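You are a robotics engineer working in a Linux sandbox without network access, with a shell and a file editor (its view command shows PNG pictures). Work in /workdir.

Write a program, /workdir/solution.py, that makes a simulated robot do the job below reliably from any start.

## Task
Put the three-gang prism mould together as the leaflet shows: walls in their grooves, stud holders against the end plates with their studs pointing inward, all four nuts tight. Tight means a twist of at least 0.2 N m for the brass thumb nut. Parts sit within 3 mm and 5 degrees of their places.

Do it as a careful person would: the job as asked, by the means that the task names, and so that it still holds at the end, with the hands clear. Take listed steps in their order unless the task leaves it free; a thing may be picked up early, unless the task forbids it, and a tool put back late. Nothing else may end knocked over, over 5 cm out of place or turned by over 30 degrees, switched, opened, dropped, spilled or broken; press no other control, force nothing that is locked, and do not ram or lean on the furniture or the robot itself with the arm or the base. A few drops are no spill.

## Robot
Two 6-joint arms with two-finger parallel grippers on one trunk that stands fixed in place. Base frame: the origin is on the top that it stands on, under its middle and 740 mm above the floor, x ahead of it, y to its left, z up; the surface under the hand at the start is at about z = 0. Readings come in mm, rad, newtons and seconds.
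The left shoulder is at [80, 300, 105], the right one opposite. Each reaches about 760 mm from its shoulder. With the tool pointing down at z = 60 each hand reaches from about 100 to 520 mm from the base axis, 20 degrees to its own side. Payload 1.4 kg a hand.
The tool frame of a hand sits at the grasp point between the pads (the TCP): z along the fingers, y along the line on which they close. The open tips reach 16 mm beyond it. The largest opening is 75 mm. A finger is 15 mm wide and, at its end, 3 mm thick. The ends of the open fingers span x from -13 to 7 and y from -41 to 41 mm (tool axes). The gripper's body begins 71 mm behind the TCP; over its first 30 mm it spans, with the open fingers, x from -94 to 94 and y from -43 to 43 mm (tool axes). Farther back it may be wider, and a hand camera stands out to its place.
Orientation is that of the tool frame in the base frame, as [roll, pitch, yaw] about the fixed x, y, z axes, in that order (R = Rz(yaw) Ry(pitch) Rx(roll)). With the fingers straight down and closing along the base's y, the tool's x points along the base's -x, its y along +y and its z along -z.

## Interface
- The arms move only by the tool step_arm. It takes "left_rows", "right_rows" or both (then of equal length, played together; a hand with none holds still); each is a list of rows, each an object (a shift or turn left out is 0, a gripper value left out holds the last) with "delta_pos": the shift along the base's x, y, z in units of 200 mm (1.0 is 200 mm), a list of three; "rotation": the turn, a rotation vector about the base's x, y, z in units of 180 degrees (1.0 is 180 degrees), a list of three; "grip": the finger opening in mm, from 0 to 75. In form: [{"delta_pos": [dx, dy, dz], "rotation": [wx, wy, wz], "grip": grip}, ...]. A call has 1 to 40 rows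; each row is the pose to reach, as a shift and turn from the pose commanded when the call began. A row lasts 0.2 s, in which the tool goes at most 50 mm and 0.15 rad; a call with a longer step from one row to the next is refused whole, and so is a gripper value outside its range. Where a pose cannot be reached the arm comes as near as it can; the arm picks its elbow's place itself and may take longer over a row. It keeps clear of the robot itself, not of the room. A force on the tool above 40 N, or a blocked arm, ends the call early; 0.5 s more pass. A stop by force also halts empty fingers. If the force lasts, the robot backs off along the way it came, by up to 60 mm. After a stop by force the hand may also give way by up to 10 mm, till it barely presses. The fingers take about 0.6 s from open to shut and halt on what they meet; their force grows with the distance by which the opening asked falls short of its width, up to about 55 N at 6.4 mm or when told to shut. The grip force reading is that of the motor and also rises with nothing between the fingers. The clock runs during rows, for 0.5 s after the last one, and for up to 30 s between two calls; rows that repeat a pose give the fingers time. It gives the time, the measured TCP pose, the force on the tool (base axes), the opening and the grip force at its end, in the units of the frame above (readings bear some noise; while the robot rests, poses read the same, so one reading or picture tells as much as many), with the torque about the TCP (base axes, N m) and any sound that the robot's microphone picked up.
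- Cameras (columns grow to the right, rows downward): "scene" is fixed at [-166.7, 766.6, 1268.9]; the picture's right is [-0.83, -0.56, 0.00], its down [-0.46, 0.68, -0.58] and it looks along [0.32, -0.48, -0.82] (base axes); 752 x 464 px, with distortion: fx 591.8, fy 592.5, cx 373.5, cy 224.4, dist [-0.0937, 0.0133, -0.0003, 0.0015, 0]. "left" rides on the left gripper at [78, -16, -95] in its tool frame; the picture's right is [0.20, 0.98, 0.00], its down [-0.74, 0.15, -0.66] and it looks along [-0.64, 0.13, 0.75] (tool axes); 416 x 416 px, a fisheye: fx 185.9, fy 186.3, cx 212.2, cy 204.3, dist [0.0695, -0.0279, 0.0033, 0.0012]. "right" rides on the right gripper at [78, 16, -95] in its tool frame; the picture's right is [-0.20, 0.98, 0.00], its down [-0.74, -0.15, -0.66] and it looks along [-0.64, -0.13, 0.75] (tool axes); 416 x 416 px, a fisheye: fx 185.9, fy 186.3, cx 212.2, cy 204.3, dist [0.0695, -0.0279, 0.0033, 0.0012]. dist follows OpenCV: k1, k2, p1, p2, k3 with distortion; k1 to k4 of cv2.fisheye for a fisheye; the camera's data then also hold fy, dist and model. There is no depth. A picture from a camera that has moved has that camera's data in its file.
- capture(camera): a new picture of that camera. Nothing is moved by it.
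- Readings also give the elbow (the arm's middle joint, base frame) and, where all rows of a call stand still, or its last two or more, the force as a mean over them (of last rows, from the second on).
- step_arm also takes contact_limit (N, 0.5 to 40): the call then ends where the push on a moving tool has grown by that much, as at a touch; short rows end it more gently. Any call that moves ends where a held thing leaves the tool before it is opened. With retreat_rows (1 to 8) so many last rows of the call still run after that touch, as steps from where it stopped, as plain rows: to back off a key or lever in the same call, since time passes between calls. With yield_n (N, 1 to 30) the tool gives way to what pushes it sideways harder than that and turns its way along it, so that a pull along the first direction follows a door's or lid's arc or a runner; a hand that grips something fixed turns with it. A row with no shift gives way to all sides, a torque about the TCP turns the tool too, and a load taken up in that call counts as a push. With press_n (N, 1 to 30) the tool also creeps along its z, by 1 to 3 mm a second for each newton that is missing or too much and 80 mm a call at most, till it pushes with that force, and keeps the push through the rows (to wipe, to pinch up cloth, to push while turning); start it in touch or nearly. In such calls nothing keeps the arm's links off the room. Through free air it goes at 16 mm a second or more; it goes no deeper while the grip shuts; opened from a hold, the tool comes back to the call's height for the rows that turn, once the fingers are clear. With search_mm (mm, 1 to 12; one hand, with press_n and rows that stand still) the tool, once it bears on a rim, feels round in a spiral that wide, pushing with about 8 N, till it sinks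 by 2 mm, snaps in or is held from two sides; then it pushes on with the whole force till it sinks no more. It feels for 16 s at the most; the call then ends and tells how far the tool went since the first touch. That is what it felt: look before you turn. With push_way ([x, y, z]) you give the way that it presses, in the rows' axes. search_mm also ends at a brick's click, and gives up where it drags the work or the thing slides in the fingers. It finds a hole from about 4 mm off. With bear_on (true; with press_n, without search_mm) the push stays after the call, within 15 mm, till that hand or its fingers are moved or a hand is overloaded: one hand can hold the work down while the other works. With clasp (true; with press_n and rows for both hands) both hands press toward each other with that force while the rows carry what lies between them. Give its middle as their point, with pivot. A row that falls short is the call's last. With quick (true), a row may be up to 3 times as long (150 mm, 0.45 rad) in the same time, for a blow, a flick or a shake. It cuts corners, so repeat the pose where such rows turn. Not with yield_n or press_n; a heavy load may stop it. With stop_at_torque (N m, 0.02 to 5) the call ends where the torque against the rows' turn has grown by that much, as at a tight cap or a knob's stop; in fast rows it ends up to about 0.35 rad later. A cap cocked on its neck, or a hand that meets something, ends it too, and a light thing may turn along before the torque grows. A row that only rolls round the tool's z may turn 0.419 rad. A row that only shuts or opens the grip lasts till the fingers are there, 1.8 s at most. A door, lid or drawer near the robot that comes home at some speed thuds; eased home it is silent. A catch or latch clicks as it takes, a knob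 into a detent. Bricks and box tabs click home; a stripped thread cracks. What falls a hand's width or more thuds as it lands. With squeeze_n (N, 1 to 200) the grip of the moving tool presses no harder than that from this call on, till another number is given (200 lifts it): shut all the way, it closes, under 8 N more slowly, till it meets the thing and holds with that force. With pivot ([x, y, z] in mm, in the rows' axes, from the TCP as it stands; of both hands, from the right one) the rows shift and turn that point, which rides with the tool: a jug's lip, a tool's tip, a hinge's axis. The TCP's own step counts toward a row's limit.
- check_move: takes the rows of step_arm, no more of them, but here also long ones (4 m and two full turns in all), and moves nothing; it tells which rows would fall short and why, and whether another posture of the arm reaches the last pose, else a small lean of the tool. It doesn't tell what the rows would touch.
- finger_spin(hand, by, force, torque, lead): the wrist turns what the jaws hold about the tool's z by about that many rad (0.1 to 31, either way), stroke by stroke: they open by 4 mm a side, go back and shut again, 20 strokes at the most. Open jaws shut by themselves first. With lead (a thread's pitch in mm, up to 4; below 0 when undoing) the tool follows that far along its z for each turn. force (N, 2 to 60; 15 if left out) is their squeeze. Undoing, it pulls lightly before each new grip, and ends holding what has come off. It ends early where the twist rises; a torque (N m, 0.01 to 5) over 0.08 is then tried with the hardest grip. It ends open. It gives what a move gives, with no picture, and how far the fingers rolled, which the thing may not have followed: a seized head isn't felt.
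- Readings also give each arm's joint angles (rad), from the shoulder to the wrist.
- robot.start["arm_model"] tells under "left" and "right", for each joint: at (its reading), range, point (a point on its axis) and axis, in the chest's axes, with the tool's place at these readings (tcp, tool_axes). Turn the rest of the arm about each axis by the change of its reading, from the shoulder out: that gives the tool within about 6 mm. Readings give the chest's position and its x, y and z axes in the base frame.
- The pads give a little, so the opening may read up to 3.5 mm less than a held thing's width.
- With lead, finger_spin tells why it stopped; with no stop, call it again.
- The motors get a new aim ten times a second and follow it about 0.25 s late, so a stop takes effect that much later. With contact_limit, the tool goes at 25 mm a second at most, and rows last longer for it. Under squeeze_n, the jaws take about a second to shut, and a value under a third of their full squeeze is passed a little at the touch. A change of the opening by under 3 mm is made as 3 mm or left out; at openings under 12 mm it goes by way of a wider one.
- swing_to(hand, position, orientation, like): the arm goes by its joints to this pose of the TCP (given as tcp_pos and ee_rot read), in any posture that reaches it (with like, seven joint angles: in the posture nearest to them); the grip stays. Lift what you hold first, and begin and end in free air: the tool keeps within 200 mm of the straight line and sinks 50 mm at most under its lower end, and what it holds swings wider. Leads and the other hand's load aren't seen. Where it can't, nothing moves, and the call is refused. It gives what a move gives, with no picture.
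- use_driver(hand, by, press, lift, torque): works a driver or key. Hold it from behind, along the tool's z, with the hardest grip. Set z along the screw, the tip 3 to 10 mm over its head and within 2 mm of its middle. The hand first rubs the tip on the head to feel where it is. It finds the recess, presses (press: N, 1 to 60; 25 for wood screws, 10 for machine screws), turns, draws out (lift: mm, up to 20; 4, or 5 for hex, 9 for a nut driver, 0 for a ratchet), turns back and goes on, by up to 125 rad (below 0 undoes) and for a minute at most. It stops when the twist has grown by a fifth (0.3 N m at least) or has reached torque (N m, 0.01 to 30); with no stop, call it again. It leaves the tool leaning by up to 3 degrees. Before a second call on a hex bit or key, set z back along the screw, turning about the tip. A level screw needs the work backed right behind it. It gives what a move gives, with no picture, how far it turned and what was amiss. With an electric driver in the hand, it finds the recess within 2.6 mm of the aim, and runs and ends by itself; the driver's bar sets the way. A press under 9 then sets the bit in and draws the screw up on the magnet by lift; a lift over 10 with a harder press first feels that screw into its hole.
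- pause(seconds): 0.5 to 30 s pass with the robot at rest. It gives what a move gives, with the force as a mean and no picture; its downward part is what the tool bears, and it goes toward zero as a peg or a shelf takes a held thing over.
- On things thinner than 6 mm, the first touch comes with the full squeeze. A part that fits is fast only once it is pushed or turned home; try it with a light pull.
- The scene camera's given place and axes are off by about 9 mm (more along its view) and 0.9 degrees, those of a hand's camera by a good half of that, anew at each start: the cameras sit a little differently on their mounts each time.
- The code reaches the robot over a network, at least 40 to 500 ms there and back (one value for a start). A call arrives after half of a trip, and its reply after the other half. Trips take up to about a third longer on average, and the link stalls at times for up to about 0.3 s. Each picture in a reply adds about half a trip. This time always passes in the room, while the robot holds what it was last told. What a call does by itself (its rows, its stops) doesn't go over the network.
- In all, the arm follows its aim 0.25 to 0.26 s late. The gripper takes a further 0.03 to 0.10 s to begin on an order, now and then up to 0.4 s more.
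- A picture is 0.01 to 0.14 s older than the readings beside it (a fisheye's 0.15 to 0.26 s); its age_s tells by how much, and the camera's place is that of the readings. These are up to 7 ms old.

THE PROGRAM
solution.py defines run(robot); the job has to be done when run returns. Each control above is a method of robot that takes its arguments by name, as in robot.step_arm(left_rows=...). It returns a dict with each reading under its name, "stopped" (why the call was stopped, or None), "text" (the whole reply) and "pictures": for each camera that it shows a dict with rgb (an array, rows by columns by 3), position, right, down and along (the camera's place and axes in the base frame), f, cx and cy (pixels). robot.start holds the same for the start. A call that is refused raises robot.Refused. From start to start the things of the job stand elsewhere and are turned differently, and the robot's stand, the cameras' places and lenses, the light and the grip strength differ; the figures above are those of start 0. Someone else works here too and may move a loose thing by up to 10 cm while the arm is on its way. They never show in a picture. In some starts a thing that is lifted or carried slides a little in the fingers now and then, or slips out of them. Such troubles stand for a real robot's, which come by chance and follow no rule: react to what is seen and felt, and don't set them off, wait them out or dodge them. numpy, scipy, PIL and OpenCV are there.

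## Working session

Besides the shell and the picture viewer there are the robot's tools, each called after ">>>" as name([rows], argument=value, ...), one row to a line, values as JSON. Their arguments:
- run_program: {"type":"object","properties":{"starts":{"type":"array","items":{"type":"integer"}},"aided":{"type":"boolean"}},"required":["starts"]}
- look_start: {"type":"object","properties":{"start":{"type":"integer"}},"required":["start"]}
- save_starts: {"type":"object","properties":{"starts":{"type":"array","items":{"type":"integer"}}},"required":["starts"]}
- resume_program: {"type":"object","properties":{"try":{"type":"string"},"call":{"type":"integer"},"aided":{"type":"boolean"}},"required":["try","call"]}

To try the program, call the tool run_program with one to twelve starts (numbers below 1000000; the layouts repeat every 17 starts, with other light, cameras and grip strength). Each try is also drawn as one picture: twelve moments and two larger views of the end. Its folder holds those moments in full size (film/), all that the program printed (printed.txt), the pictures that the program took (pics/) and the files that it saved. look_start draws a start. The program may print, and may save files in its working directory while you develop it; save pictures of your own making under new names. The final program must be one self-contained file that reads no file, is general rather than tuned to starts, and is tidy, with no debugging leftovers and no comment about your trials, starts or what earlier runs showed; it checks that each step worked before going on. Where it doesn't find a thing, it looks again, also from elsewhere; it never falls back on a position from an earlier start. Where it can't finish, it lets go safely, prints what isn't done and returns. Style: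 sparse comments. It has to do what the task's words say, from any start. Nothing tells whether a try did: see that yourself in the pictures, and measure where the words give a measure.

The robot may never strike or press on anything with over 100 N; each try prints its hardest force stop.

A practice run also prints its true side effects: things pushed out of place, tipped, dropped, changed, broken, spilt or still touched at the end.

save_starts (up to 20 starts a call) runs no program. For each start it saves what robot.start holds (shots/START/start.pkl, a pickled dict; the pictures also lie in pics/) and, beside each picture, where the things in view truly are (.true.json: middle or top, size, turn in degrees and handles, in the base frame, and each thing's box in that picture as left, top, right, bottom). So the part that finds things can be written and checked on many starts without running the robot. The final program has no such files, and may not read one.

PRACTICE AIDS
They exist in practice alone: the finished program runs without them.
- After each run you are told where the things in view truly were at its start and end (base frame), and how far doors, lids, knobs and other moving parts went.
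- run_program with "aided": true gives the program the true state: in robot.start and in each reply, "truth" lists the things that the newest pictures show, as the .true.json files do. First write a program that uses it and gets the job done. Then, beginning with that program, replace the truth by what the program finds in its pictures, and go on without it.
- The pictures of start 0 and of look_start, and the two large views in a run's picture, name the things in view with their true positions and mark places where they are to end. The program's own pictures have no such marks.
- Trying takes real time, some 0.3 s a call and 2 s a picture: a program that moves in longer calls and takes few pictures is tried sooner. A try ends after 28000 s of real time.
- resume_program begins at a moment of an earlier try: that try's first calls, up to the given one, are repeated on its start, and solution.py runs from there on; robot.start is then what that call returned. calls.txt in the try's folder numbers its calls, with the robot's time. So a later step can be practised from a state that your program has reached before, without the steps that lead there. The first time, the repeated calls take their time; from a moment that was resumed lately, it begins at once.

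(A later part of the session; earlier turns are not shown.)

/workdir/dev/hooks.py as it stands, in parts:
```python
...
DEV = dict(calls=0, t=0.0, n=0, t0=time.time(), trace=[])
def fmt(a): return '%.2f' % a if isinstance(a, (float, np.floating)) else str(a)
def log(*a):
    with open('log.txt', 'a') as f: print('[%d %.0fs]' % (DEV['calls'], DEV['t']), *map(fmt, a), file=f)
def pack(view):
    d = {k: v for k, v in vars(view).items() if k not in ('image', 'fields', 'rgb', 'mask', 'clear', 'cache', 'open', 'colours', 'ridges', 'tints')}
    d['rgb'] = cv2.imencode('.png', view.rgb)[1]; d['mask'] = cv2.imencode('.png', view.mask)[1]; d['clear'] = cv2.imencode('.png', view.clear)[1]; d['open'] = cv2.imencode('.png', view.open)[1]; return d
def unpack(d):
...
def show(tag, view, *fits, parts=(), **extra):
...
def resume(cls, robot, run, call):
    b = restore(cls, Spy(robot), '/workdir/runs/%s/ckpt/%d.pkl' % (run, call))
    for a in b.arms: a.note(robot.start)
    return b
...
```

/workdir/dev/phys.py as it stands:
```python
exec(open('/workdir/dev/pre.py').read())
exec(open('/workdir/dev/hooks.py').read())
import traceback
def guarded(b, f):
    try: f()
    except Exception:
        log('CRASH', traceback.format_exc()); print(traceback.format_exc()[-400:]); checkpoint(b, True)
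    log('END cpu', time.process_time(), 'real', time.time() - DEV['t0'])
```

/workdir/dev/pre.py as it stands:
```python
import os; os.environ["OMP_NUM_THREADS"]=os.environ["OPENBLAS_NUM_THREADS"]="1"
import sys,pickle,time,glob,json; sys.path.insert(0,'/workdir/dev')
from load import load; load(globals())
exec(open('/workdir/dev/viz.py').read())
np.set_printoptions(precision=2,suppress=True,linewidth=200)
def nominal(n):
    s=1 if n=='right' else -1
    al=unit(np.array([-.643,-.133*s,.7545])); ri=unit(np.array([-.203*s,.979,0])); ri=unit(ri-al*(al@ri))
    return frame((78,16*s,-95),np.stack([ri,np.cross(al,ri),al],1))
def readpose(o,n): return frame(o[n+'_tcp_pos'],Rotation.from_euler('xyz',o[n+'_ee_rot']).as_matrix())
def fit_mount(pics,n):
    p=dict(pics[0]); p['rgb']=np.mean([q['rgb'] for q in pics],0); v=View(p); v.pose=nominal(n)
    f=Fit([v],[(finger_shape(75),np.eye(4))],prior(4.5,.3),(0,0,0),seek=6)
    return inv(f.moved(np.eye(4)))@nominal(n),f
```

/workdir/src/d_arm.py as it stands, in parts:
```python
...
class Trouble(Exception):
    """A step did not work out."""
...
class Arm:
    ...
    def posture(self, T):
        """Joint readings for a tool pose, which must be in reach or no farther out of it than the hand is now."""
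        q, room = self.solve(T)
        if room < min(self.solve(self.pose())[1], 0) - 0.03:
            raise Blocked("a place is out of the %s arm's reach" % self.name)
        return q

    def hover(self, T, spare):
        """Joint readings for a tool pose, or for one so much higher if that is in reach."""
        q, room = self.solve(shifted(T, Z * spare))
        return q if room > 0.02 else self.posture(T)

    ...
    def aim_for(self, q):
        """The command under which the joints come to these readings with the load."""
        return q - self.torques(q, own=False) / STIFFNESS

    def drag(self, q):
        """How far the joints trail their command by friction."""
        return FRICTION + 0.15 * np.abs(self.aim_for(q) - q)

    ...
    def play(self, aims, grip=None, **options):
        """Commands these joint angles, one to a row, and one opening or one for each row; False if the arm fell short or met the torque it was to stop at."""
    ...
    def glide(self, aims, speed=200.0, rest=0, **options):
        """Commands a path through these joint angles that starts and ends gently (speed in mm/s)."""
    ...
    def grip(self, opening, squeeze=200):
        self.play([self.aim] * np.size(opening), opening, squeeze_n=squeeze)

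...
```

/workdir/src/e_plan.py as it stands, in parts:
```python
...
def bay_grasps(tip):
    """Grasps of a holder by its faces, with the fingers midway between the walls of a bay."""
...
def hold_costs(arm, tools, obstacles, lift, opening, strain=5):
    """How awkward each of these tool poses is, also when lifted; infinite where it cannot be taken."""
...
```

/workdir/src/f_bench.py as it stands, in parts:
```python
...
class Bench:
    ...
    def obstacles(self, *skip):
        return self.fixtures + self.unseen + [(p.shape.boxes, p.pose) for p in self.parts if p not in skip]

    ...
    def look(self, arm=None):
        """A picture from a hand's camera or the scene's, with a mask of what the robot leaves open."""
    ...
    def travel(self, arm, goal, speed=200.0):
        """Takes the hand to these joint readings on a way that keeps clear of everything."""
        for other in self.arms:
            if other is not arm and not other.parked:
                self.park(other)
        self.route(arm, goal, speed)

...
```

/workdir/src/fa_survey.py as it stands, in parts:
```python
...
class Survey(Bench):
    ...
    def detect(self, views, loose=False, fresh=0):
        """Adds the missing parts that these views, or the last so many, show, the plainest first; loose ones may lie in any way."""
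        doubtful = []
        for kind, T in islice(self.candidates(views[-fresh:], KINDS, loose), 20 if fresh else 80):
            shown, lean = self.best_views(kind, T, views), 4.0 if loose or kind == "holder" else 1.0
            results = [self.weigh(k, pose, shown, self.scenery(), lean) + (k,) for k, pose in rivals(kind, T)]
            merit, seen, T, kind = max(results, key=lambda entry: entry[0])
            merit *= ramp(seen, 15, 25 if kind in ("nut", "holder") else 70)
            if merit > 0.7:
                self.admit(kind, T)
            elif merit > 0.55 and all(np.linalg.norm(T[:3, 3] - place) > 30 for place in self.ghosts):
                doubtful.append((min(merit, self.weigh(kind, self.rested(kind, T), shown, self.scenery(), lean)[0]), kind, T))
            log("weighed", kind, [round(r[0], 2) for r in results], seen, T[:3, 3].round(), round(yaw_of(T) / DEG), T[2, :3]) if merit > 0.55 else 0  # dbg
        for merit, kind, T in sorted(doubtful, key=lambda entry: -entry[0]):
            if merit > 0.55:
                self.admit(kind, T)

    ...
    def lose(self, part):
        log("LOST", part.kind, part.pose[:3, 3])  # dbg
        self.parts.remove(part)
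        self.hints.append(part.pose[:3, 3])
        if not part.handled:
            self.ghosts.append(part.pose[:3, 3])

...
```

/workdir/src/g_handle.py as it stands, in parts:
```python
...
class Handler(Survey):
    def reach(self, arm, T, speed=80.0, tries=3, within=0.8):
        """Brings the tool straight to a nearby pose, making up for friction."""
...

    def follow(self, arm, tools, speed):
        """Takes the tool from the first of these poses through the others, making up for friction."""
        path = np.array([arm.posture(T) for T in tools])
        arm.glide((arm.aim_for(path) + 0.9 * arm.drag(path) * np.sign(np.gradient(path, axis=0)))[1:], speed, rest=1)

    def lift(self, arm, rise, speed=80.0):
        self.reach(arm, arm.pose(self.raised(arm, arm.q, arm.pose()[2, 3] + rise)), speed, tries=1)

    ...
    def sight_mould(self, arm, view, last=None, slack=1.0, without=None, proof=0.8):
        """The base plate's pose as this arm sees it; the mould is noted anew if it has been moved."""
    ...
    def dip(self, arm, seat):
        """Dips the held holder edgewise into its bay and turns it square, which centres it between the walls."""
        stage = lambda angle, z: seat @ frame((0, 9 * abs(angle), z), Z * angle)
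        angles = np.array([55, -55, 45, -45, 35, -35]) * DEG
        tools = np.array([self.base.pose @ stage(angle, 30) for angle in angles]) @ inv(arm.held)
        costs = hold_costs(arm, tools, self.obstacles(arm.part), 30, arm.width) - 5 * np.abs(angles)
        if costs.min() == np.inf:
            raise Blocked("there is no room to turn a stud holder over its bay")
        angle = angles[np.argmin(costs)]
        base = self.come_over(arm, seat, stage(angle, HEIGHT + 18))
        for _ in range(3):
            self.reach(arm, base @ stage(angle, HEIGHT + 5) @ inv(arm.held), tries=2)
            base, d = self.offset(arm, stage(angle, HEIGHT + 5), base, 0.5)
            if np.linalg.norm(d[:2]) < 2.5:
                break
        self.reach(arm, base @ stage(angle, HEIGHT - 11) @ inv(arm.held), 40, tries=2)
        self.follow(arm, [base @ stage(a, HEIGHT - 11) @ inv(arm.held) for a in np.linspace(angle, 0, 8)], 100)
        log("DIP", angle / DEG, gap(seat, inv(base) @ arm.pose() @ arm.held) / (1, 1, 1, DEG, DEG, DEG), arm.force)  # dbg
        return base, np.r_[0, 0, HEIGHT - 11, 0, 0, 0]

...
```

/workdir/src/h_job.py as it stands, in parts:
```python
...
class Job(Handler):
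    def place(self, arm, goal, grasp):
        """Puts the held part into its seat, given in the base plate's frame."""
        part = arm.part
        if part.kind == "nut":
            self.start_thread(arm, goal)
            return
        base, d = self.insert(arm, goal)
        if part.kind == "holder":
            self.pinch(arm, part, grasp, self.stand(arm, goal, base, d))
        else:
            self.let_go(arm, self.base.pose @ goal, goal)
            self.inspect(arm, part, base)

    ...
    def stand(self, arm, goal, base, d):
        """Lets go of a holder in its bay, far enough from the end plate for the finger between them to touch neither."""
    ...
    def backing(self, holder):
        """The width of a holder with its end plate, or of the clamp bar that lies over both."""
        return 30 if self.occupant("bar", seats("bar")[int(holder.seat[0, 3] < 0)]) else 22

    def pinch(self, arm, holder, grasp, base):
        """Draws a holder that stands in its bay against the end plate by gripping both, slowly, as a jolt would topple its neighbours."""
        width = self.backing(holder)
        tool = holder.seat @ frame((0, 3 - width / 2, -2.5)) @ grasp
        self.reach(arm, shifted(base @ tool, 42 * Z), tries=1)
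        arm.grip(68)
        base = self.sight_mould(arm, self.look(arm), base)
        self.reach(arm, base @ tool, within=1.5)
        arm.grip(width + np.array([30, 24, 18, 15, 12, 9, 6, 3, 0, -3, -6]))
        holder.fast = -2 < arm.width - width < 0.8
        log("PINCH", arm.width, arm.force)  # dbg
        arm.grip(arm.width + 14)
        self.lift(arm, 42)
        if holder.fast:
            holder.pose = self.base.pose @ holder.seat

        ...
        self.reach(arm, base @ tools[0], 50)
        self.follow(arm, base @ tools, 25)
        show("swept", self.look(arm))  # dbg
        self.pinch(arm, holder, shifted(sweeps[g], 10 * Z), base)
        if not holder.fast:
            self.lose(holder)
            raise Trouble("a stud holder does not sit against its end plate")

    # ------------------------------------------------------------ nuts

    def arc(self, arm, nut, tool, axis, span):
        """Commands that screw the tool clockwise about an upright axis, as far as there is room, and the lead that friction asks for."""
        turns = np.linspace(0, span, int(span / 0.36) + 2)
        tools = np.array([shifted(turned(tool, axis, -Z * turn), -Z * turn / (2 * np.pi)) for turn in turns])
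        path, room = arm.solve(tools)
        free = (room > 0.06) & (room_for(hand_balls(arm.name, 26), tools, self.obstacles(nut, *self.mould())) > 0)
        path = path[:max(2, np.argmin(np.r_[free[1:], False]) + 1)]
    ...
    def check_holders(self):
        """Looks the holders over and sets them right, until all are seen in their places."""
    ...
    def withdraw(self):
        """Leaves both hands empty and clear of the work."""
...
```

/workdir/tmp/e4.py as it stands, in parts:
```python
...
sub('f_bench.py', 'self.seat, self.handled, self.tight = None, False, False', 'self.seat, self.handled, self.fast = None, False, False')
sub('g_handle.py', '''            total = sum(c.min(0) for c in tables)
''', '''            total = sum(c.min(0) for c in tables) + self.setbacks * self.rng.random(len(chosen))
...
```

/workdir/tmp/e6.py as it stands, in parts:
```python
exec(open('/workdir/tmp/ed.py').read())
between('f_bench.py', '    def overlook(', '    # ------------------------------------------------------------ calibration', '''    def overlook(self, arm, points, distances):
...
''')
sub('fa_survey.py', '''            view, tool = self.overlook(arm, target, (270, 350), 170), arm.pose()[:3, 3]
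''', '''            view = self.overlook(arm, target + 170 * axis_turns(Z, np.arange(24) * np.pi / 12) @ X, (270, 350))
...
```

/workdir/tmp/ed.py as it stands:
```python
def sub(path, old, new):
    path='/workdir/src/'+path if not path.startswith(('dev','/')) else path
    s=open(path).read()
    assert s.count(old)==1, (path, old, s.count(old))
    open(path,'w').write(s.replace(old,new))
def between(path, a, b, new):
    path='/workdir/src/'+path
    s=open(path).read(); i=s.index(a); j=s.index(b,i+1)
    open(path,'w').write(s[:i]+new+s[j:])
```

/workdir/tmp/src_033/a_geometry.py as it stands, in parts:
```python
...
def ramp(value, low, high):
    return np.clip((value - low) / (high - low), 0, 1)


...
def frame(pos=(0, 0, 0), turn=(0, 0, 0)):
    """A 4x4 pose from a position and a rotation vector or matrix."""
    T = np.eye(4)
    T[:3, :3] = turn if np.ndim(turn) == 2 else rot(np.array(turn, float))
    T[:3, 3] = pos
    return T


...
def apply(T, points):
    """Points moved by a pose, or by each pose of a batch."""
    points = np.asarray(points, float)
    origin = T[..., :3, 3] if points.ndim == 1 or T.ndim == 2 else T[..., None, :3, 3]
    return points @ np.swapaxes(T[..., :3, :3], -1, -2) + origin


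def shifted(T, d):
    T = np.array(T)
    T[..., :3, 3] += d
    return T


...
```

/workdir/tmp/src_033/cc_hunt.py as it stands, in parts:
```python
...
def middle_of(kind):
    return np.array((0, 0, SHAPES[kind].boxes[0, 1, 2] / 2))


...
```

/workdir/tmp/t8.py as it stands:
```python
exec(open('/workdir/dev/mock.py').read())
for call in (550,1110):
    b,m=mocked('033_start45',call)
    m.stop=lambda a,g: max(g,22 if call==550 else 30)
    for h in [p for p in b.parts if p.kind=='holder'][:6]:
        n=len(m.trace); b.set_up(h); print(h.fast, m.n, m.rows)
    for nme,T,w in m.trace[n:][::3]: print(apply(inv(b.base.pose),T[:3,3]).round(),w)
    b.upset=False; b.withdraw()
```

>>> resume_program(try="033_start45", call=550)

```text
start 45: the program ran to its end; ended at 1924 s after 348 calls; force stops 0; side effects: none; picture: runs/034_start45/film.png
truly, at the start (base frame, mm): studded base plate middle [399.0, -50.0, 34.0], turned -93.0 degrees; grooved end plate middle [155.0, 475.0, 20.0], turned 120.0 degrees; grooved end plate middle [344.0, 411.0, 20.0], turned 72.0 degrees; mould wall middle [247.0, 160.0, 20.0], turned -89.0 degrees; mould wall middle [304.0, 224.0, 20.0], turned -95.0 degrees; mould wall middle [356.0, 232.0, 20.0], turned 84.0 degrees; mould wall middle [405.0, 225.0, 20.0], turned -86.0 degrees; brass stud holder middle [269.0, -234.0, 28.0], turned -93.0 degrees; brass stud holder middle [266.0, -294.0, 28.0], turned -93.0 degrees; brass stud holder middle [263.0, -353.0, 28.0], turned -93.0 degrees; brass stud holder middle [342.0, -222.0, 28.0], turned 87.0 degrees; brass stud holder middle [339.0, -282.0, 28.0], turned 87.0 degrees; brass stud holder middle [336.0, -342.0, 28.0], turned 87.0 degrees; blue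 clamp bar middle [198.0, -532.0, 5.0], turned 170.0 degrees; blue clamp bar middle [468.0, -459.0, 5.0], turned 124.0 degrees; brass thumb nut middle [95.0, -10.0, 8.0], turned -70.0 degrees
truly, at the end (base frame, mm): studded base plate middle [399.0, -50.0, 34.0], turned -93.0 degrees; grooved end plate middle [405.0, 46.0, 30.0], turned 87.0 degrees; grooved end plate middle [395.0, -145.0, 30.0], turned -92.0 degrees; mould wall middle [475.0, -52.0, 30.0], turned -93.0 degrees; mould wall middle [424.0, -50.0, 30.0], turned -93.0 degrees; mould wall middle [375.0, -48.0, 30.0], turned 87.0 degrees; mould wall middle [325.0, -46.0, 30.0], turned -93.0 degrees; brass stud holder middle [354.0, 29.0, 30.0], turned -93.0 degrees; brass stud holder middle [453.0, 23.0, 30.0], turned -93.0 degrees; brass stud holder middle [404.0, 26.0, 30.0], turned -93.0 degrees; brass stud holder middle [345.0, -124.0, 30.0], turned 87.0 degrees; brass stud holder middle [447.0, -112.0, 20.0], turned 85.0 degrees; brass stud holder middle [396.0, -125.0, 30.0], turned 87.0 degrees; blue clamp bar middle [198.0, -532.0, 5.0], turned 170.0 degrees; blue clamp bar middle [468.0, -459.0, 5.0], turned 124.0 degrees; brass thumb nut middle [95.0, -10.0, 8.0], turned -70.0 degrees
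lf.fill("holder")
    ~~~~~~~~~^^^^^^^^^^
  File "/workdir/src/h_job.py", line 342, in fill
    self.persist(lambda: self.advance(kind, seat), lambda: self.filled(kind, seat), 12)
    ~~~~~~~~~~~~^^^^^^^^^^^^^^^^^^^^^^^^^^^^^^^^^^^^^^^^^^^^^^^^^^^^^^^^^^^^^^^^^^^^^^^
  File "/workdir/src/h_job.py", line 333, in persist
    raise Stuck(trouble)
<run_path>.Stuck: the stud holder is not where it was
```

```bash
cd /workdir; grep -vE "route|reach|explore|bench|TEXT stops" runs/034_start45/log.txt | cut -c1-220 | head -70
```

```text
[553 1040s] mould [-0.48 -2.68 -1.31] [ 0.03  0.15 -0.4 ] 0.88 744.51
[553 1040s] AUDIT [-84.  -0.] 0.00 20 [-0.21  1.7   0.02] 0.82 83.98
[553 1040s] AUDIT [ 84. -50.] 0.00 20 [ 0.62  0.66 -0.06] 0.82 76.33
[553 1040s] AUDIT [-84. -50.] 1.00 13 [ 0.34 -0.24  0.05] 0.73 37.12
[553 1040s] AUDIT [84. -0.] 0.00 20 [0.75 0.29 0.01] 0.80 84.46
[553 1040s] AUDIT [-84.  50.] 0.00 20 [ 0.64 -0.29 -0.03] 0.93 64.86
[553 1040s] AUDIT [84. 50.] 0.00 20 [-0.7  -0.87 -0.02] 0.90 59.70
[553 1040s] CHECKPOINT 553
[553 1040s] SET UP [-84. -50.] [[ inf  inf  inf  inf  inf  inf  inf  inf  inf  inf  inf  inf]
 [3.47 2.69 2.17 1.94 3.15  inf  inf  inf  inf  inf  inf  inf]]
[556 1046s] mould [-1.37 -2.26 -1.6 ] [0.31 0.24 0.3 ] 0.88 583.61
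[559 1050s] mould [ 0.23 -0.36  0.33] [ 0.25  0.16 -0.08] 0.85 578.65
[567 1062s] mould [-0.54  0.79 -0.94] [-0.23 -0.3  -0.02] 0.85 567.33
[571 1070s] PINCH 15.60 [1.2 0.  0.1]
[573 1074s] LOST holder [ 458.81 -139.66   10.  ]
[573 1074s] TROUBLE a stud holder does not sit against its end plate
[573 1074s] CHECKPOINT 573
[576 1080s] mould [-0.9  -2.48 -1.1 ] [ 0.15  0.36 -0.33] 0.88 690.39
[576 1080s] AUDIT [-84.  -0.] 0.00 20 [0.03 1.32 0.01] 0.85 80.04
[576 1080s] AUDIT [ 84. -50.] 0.00 20 [ 0.53  0.91 -0.04] 0.87 75.29
[576 1080s] AUDIT [84. -0.] 0.00 20 [-0.5   0.57  0.02] 0.89 83.24
[576 1080s] AUDIT [-84.  50.] 0.00 20 [ 0.31 -0.43 -0.03] 0.86 54.01
[576 1080s] AUDIT [84. 50.] 0.00 20 [-0.68 -0.35 -0.04] 0.92 72.52
[578 1083s] found holder [ 362. -132.   50.]
[578 1083s] weighed holder [0.74, 0.71] 66.68 [ 360. -132.   50.] -3 [-0.08 -0.02  1.  ]
[578 1083s] PLAN holder 5.82 right [ 361.85 -131.65   50.  ] [ 0.21  0.   -0.98] [ 459.57 -126.18   10.  ] True [5.82]
[581 1089s] review rack False 0.62 [0.52] 326.30 [-0.69  2.58  3.82]
[581 1089s] review nut False 0.69 [0.88] 36.94 [ 1.77 -0.69  1.97]
[581 1089s] review holder True 1.00 [0.54, 0.67] 91.31 [ 5.32 -4.04 -2.9 ]
[581 1089s] CHECKPOINT 581
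[581 1089s] PLAN holder 11.36 right [ 367.17 -135.69   50.39] [-0.41  0.   -0.91] [ 410. -270.    0.] False [  inf 11.36]
[584 1094s] review rack False 0.40 [0.57] 308.68 [ 4.01 -0.3   5.37]
[584 1094s] review holder True 0.89 [0.64, 0.41] 97.33 [-3.68  0.43 -3.56]
[584 1094s] sight holder [-0.67  0.1  -3.36] [-0.2   0.1  -0.04] 0.78 97.54
[586 1097s] sight holder [-1.49  0.56 -4.35] [-0.04  0.04  0.56] 0.79 88.00
[590 1102s] sight holder [-0.01  0.99 -0.96] [-0.04  0.11 -0.15] 0.55 70.60
[590 1102s] sight holder [ 1.14 -5.29  4.46] [-1.09  0.23  0.94] 0.62 86.33
[590 1102s] before closing [ 1.22 -6.22  4.94]
[593 1105s] sight holder [-0.63  4.92 -3.81] [-0.04  0.02 -0.47] 0.70 87.52
[593 1105s] before closing [-0.16  3.82 -4.21]
[594 1106s] closed 0.00 38.40
[595 1108s] LOST holder [ 363.5  -135.27   50.85]
[595 1108s] TROUBLE the fingers missed the stud holder
[595 1108s] CHECKPOINT 595
[598 1113s] mould [-0.7  -2.87 -1.55] [ 0.2   0.21 -0.24] 0.86 695.17
[598 1113s] AUDIT [-84.  -0.] 0.00 20 [-0.76  1.61  0.01] 0.77 88.20
[598 1113s] AUDIT [ 84. -50.] 0.00 20 [ 0.51  0.48 -0.05] 0.79 79.03
[598 1113s] AUDIT [84. -0.] 0.00 20 [0.76 0.03 0.02] 0.84 87.77
[598 1113s] AUDIT [-84.  50.] 0.00 20 [ 0.55 -0.13 -0.02] 0.93 81.54
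[598 1113s] AUDIT [84. 50.] 0.00 20 [-0.66 -1.17 -0.01] 0.88 62.21
[608 1131s] weighed holder [0.6] 84.64 [ 461. -140.   20.] -8 [ 0.19 -0.67  0.72]
[608 1131s] weighed holder [0.57] 57.51 [ 432. -123.   14.] 87 [0.11 0.99 0.12]
[608 1131s] weighed holder [0.59] 58.85 [ 441. -124.   24.] -86 [-0.54 -0.82  0.17]
[608 1131s] found holder [ 480. -129.   26.]
[608 1131s] weighed holder [0.78] 31.69 [ 480. -129.   28.] 87 [ 0.08 -0.98  0.17]
[655 1262s] found nut [110.  -1.   0.]
[655 1262s] weighed nut [0.9] 107.40 [110.  -1.  -3.] -113 [-0.  0.  1.]
[655 1262s] found nut [167. -52.   0.]
[655 1262s] weighed nut [0.91] 90.62 [167. -52.  -3.] -170 [0. 0. 1.]
[655 1262s] found nut [ 261. -149.    0.]
[655 1262s] weighed nut [0.9] 93.58 [ 261. -149.   -3.] -127 [0. 0. 1.]
[655 1262s] found nut [229. -17.   0.]
[655 1262s] weighed nut [0.93] 93.62 [229. -17.  -4.] -130 [0. 0. 1.]
[655 1262s] found bar [ 199. -534.    0.]
[655 1262s] weighed bar [0.9] 170.26 [ 199. -534.    3.] 79 [-0. -0.  1.]
[655 1262s] found bar [ 470. -467.    0.]
[655 1262s] weighed bar [0.91] 187.33 [ 470. -467.   -1.] -146 [0.01 0.   1.  ]
[683 1352s] weighed holder [0.65, 0.53] 115.64 [420.  29.  52.] 177 [-0.01 -0.    1.  ]
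[683 1352s] found holder [420.  29.  50.]
[683 1352s] PLAN holder 11.41 left [420.06  28.84  50.  ] [-0.5   0.   -0.87] [ 200. -120.    0.] False [  inf 11.41]
```

```bash
cd /workdir; grep -E "reach" runs/034_start45/log.txt | head -6; ls runs/034_start45/dbg | head -20; python3 dev/raw.py 034_start45 3 1.5 0,300,60,360 0553 0556 0559 0564 0567 0576; cat dev/raw.py
```

```text
[558 1050s]   reach [ 1.17 -0.72  0.11 -0.19 -0.25 -0.23]
[562 1055s]   reach [-0.01  1.13  0.83  0.15 -0.2   0.13]
[565 1061s]   reach [ 0.2   0.72  0.19 -0.29 -0.22 -0.08]
[570 1067s]   reach [ 0.07 -0.39 -0.96 -0.09  0.05 -0.04]
[573 1074s]   reach [ 0.12  0.54  2.28  0.11 -0.3  -0.02]
[574 1076s]   reach [-0.08  0.08 -1.15 -0.06 -0.02  0.05]
0553_holder+++++.jpg
0553_holder+++++.pkl
0553_holder++++.jpg
0553_holder++++.pkl
0553_holder+++.jpg
0553_holder+++.pkl
0553_holder++.jpg
0553_holder++.pkl
0553_holder+.jpg
0553_holder+.pkl
0553_holder.jpg
0553_holder.pkl
0553_mould.jpg
0553_mould.pkl
0556_mould.jpg
0556_mould.pkl
0559_mould.jpg
0559_mould.pkl
0564_swept.jpg
0564_swept.pkl
6
# raw.py run cols scale y0,y1,x0,x1 name...   pictures without marks
exec(open('/workdir/dev/phys.py').read())
run,cols,sc=sys.argv[1],int(sys.argv[2]),float(sys.argv[3]); y0,y1,x0,x1=map(int,sys.argv[4].split(',')); ims=[]
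for p in sys.argv[5:]:
    for f in sorted(glob.glob(f'/workdir/runs/{run}/dbg/{p}*.pkl'))[:1 if p.isdigit() else 99]:
        v=unpack(pickle.load(open(f,'rb'))['view']); ims.append(label(up(v.rgb[y0:y1,x0:x1],sc,0.7),os.path.basename(f)[:-4]))
tile(ims,cols,'/workdir/tmp/a.png'); print(len(ims))
```

View /workdir/tmp/a.png

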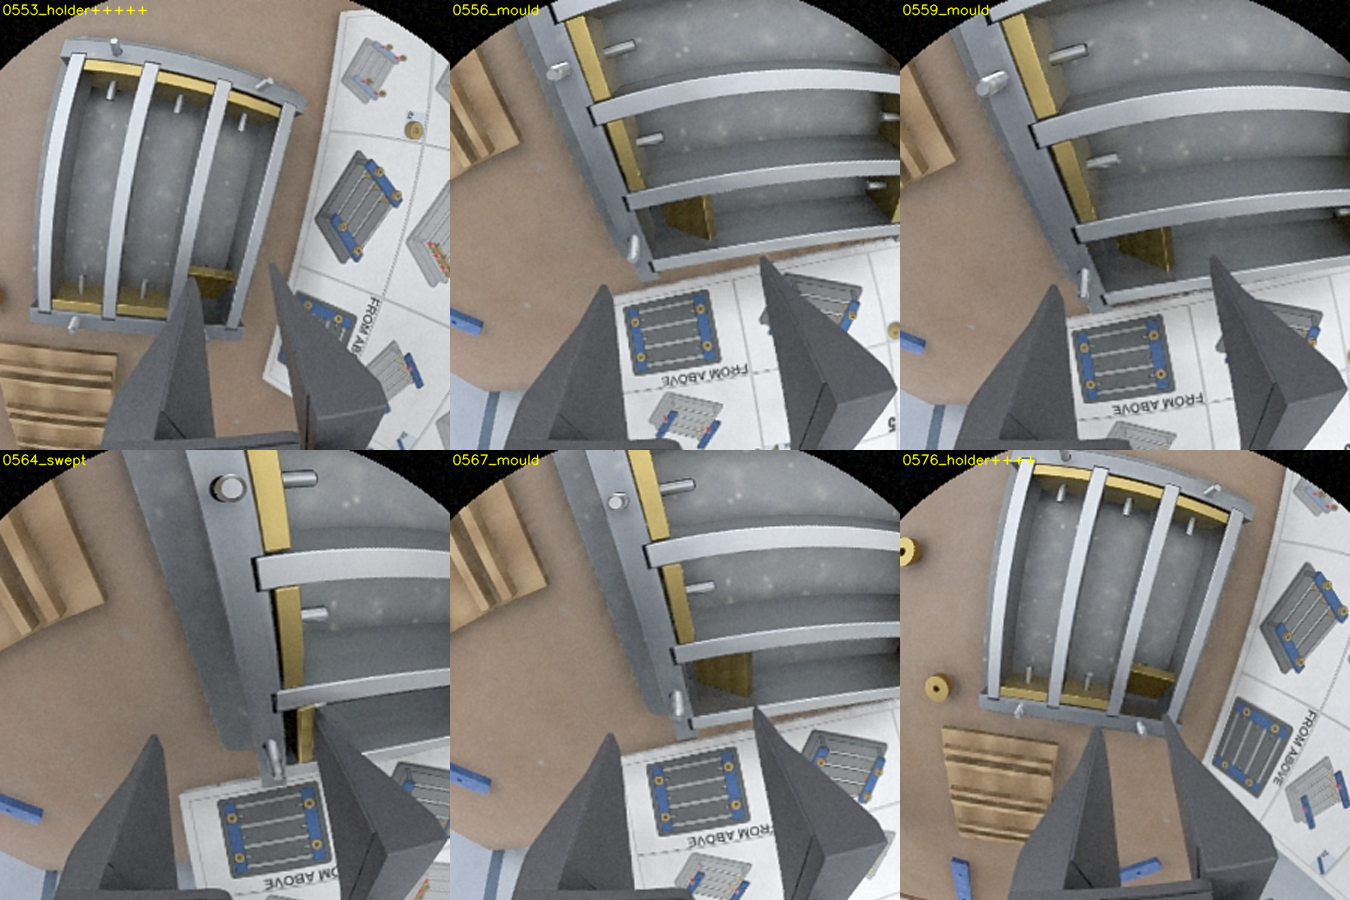

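```bash
cd /workdir; cat > tmp/e7.py <<'EOF'
exec(open('/workdir/tmp/ed.py').read())
between('h_job.py', '    def pinch(self', '    # ------------------------------------------------------------ nuts', '''    def pinch(self, arm, holder, aims, openings):
        """Grips a holder with its end plate, slowly, as a jolt would topple its neighbours, and notes whether they met."""
        width = self.backing(holder)
        arm.play(aims, width + np.array(openings), squeeze_n=200)
        arm.grip(width + np.array([6, 3, 0, -3, -6]))
        log("PINCH", arm.width, arm.force)  # dbg
        show("pinched", self.look(arm))  # dbg
        if -2 < arm.width - width < 0.8:
            holder.pose, holder.fast = self.base.pose @ holder.seat, True
        arm.grip(max(arm.width, width) + 14)
        self.lift(arm, 42)

    def draw_home(self, arm, holder, grasp, base):
        """Draws a holder that stands in its bay against the end plate."""
        tool = holder.seat @ frame((0, 3 - self.backing(holder) / 2, -2.5)) @ grasp
        self.reach(arm, shifted(base @ tool, 42 * Z), tries=1)
        arm.grip(68)
        base = self.sight_mould(arm, self.look(arm), base)
        self.reach(arm, base @ tool, within=1.5)
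        self.pinch(arm, holder, [arm.aim] * 6, (30, 24, 18, 15, 12, 9))

    def set_up(self, holder):
        """Raises a holder that may have fallen over, with a finger that follows the arc of its upper edge, and draws it home."""
        width, (sweeps, costs) = self.backing(holder), bay_grasps(19)
        start, middle = [holder.seat @ frame((0, y, 0)) @ sweeps for y in (37 - width, 3 - width / 2)]
        costs = costs + [hold_costs(arm, self.base.pose @ [start, middle], self.obstacles(holder), 52, 75).sum(0) for arm in self.arms]
        a, g = np.unravel_index(np.argmin(costs + self.setbacks * self.rng.random(costs.shape)), costs.shape)
        log("SET UP", holder.seat[:2, 3], costs.min(1))  # dbg
        if costs[a, g] == np.inf or self.setbacks > 3:
            self.lose(holder)
            raise Trouble("a stud holder cannot be set against its end plate")
        arm, start, middle = self.arms[a], start[g], middle[g]
        arm.grip(75)
        self.travel(arm, arm.hover(shifted(self.base.pose @ start, 54 * Z), 6))
        base = self.sight_mould(arm, self.look(arm), without=holder)
        self.reach(arm, shifted(base @ start, 36 * Z), tries=2)
        base = self.sight_mould(arm, self.look(arm), base, without=holder)
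        self.reach(arm, base @ start, 50)
        self.reach(arm, shifted(base @ middle, 2 * Z), 25, tries=2)
        openings = np.arange(72 - width, 8, -3)
        path = np.array([arm.posture(shifted(base @ middle, Z * rise)) for rise in np.sqrt(39 ** 2 - (openings / 2) ** 2) - 28])
        self.pinch(arm, holder, arm.aim_for(path) + 0.9 * arm.drag(path) * np.sign(path[-1] - path[0]), openings)
        if not holder.fast:
            raise Trouble("a stud holder does not sit against its end plate")

''')
sub('h_job.py', 'self.pinch(arm, part, grasp, self.stand(arm, goal, base, d))', 'self.draw_home(arm, part, grasp, self.stand(arm, goal, base, d))')
sub('g_handle.py', '''        self.follow(arm, [base @ stage(a, HEIGHT - 11) @ inv(arm.held) for a in np.linspace(angle, 0, 8)], 100)
''', '''        path = np.array([arm.posture(base @ stage(a, HEIGHT - 11) @ inv(arm.held)) for a in np.linspace(angle, 0, 8)])
        arm.glide((arm.aim_for(path) + 0.9 * arm.drag(path) * np.sign(np.gradient(path, axis=0)))[1:], 100, rest=1)
''')
between('g_handle.py', '    def follow(', '    def lift(', '')
sub('fa_survey.py', '''            merit *= ramp(seen, 15, 25 if kind in ("nut", "holder") else 70)
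''', '''            merit = merit * ramp(seen, 15, 25 if kind in ("nut", "holder") else 70) - 0.2 * (apply(T, middle_of(kind))[2] > PLATE + HEIGHT)
''')
sub('dev/hooks.py', '''def log(*a):
''', '''def log(*a):
    if a[0] == 'TROUBLE':
        DEV['troubles'] = DEV.get('troubles', 0) + 1
        if DEV['troubles'] > DEV.get('patience', 14): raise RuntimeError('too many troubles: %s' % a[1])
''')
EOF
python3 tmp/e7.py; python3 tmp/t8.py 2>&1 | grep -v "reach\|route" | cut -c1-200 | tail -24
cat > solution.py <<'EOF'
exec(open('/workdir/dev/phys.py').read())
def run(robot):
    DEV['patience'] = 2
    b = resume(Job, robot, '033_start45', 550 if robot.start['t'] < 1500 else 1110)
    guarded(b, lambda: (b.check_holders(), b.withdraw()))
EOF
```

```text
[-166.   54.  135.] 44.0
[-266.   94.  171.] 44.0
[-335.  182.  185.] 44.0
[-345.  219.  181.] 44.0
[416. 190. 210.] 75.0
[337.  97. 203.] 75.0
[229.  49. 172.] 75.0
[116.  47. 126.] 75.0
[ 77.  56. 106.] 75.0
[77. 56. 85.] 75.0
[77. 56. 81.] 75.0
[77. 56. 65.] 75.0
[77. 56. 47.] 75.0
[78. 57. 45.] 75.0
[91. 56. 48.] 75.0
[96. 56. 48.] 75.0
[96. 57. 52.] 69.0
[96. 57. 54.] 60.0
[96. 57. 56.] 51.0
[96. 57. 56.] 42.0
[96. 57. 56.] 33.0
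[96. 57. 56.] 30
[96. 57. 84.] 44.0
[96. 57. 98.] 44.0
```

>>> resume_program(try="033_start45", call=550)

```text
start 45: the program ran to its end; ended at 1086 s after 24 calls; force stops 0; side effects: none; picture: runs/035_start45/film.png
truly, at the start (base frame, mm): studded base plate middle [399.0, -50.0, 34.0], turned -93.0 degrees; grooved end plate middle [155.0, 475.0, 20.0], turned 120.0 degrees; grooved end plate middle [344.0, 411.0, 20.0], turned 72.0 degrees; mould wall middle [247.0, 160.0, 20.0], turned -89.0 degrees; mould wall middle [304.0, 224.0, 20.0], turned -95.0 degrees; mould wall middle [356.0, 232.0, 20.0], turned 84.0 degrees; mould wall middle [405.0, 225.0, 20.0], turned -86.0 degrees; brass stud holder middle [269.0, -234.0, 28.0], turned -93.0 degrees; brass stud holder middle [266.0, -294.0, 28.0], turned -93.0 degrees; brass stud holder middle [263.0, -353.0, 28.0], turned -93.0 degrees; brass stud holder middle [342.0, -222.0, 28.0], turned 87.0 degrees; brass stud holder middle [339.0, -282.0, 28.0], turned 87.0 degrees; brass stud holder middle [336.0, -342.0, 28.0], turned 87.0 degrees; blue clamp bar middle [198.0, -532.0, 5.0], turned 170.0 degrees; blue clamp bar middle [468.0, -459.0, 5.0], turned 124.0 degrees; brass thumb nut middle [95.0, -10.0, 8.0], turned -70.0 degrees
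truly, at the end (base frame, mm): studded base plate middle [399.0, -50.0, 34.0], turned -93.0 degrees; grooved end plate middle [405.0, 46.0, 30.0], turned 87.0 degrees; grooved end plate middle [394.0, -145.0, 30.0], turned -93.0 degrees; mould wall middle [475.0, -52.0, 30.0], turned -93.0 degrees; mould wall middle [424.0, -50.0, 30.0], turned -93.0 degrees; mould wall middle [375.0, -48.0, 30.0], turned 87.0 degrees; mould wall middle [325.0, -46.0, 30.0], turned -93.0 degrees; brass stud holder middle [354.0, 29.0, 30.0], turned -93.0 degrees; brass stud holder middle [453.0, 23.0, 30.0], turned -93.0 degrees; brass stud holder middle [404.0, 26.0, 30.0], turned -93.0 degrees; brass stud holder middle [345.0, -124.0, 30.0], turned 87.0 degrees; brass stud holder middle [446.0, -129.0, 30.0], turned 87.0 degrees; brass stud holder middle [396.0, -125.0, 30.0], turned 87.0 degrees; blue clamp bar middle [198.0, -532.0, 5.0], turned 170.0 degrees; blue clamp bar middle [468.0, -459.0, 5.0], turned 124.0 degrees; brass thumb nut middle [95.0, -10.0, 8.0], turned -70.0 degrees
```

```bash
cd /workdir; grep -vE "route|explore|bench|TEXT stops" runs/035_start45/log.txt | cut -c1-220 | tail -28; python3 dev/raw.py 035_start45 2 1.6 0,300,60,360 0566 057
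```

```text
[553 1041s] mould [-0.62 -2.53 -1.23] [-0.12  0.16 -0.32] 0.89 742.53
[553 1041s] AUDIT [-84.  -0.] 0.00 20 [0.13 1.68 0.02] 0.84 83.88
[553 1041s] AUDIT [ 84. -50.] 0.00 20 [ 0.65  0.66 -0.06] 0.87 76.18
[553 1041s] AUDIT [-84. -50.] 1.00 13 [ 0.37 -0.18  0.05] 0.65 28.39
[553 1041s] AUDIT [84. -0.] 0.00 20 [-0.61  0.27  0.01] 0.86 84.25
[553 1041s] AUDIT [-84.  50.] 0.00 20 [ 0.55 -0.12 -0.02] 0.97 59.52
[553 1041s] AUDIT [84. 50.] 0.00 20 [-0.68 -0.92 -0.05] 0.89 52.96
[553 1041s] CHECKPOINT 553
[553 1041s] SET UP [-84. -50.] [ inf 2.08]
[556 1046s] mould [-1.37 -2.08 -1.95] [0.29 0.31 0.3 ] 0.87 584.16
[558 1050s]   reach [ 0.69 -1.3  -0.55 -0.14 -0.37 -0.26]
[559 1050s] mould [ 0.42 -0.58  0.6 ] [ 0.22  0.03 -0.15] 0.84 575.27
[562 1056s]   reach [-0.11 -0.73  1.55  0.05  0.09 -0.15]
[564 1059s]   reach [-0.22  1.12  0.34  0.28 -0.3   0.17]
[566 1070s] PINCH 21.80 [ 1.4  0.  -2.3]
[569 1074s]   reach [ 0.44  0.32  4.45  0.15 -0.34 -0.06]
[569 1074s] CHECKPOINT 569
[571 1078s] mould [-1.15 -2.25 -0.65] [ 0.06  0.31 -0.22] 0.90 692.87
[571 1078s] AUDIT [-84.  -0.] 0.00 20 [-0.    1.3   0.01] 0.82 80.82
[571 1078s] AUDIT [ 84. -50.] 0.00 20 [ 0.33  1.08 -0.05] 0.85 76.35
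[571 1078s] AUDIT [-84. -50.] 0.00 20 [-0.19  0.15  0.01] 0.94 61.79
[571 1078s] AUDIT [84. -0.] 0.00 20 [-0.54  0.69  0.01] 0.89 84.02
[571 1078s] AUDIT [-84.  50.] 0.00 20 [ 0.41 -0.56 -0.  ] 0.91 72.42
[571 1078s] AUDIT [84. 50.] 0.00 20 [-0.67 -0.31 -0.08] 0.90 71.70
[571 1078s] CHECKPOINT 571
[572 1080s]   reach [-0.4  -0.21 -0.08 -0.22 -0.15  0.38]
[574 1085s] END cpu 4.29 real 64.67
1
```

```bash
cd /workdir; ls; wc -l src/*.py; cat dev/full.sh; cat dev/phys.py | head -150
```

```text
dev
pics
runs
shots
solution.py
src
start0
tmp
   169 src/a_geometry.py
   179 src/b_shapes.py
   308 src/c_view.py
   149 src/cc_hunt.py
   211 src/d_arm.py
   136 src/e_plan.py
   228 src/f_bench.py
   329 src/fa_survey.py
   347 src/g_handle.py
   405 src/h_job.py
  2461 total
#!/bin/bash
cat > /workdir/solution.py <<EOF
exec(open('/workdir/dev/phys.py').read())
def run(robot):
    remember(robot); b = Job(Spy(robot))
    guarded(b, b.work)
EOF
exec(open('/workdir/dev/pre.py').read())
exec(open('/workdir/dev/hooks.py').read())
import traceback
def guarded(b, f):
    try: f()
    except Exception:
        log('CRASH', traceback.format_exc()); print(traceback.format_exc()[-400:]); checkpoint(b, True)
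    log('END cpu', time.process_time(), 'real', time.time() - DEV['t0'])
```

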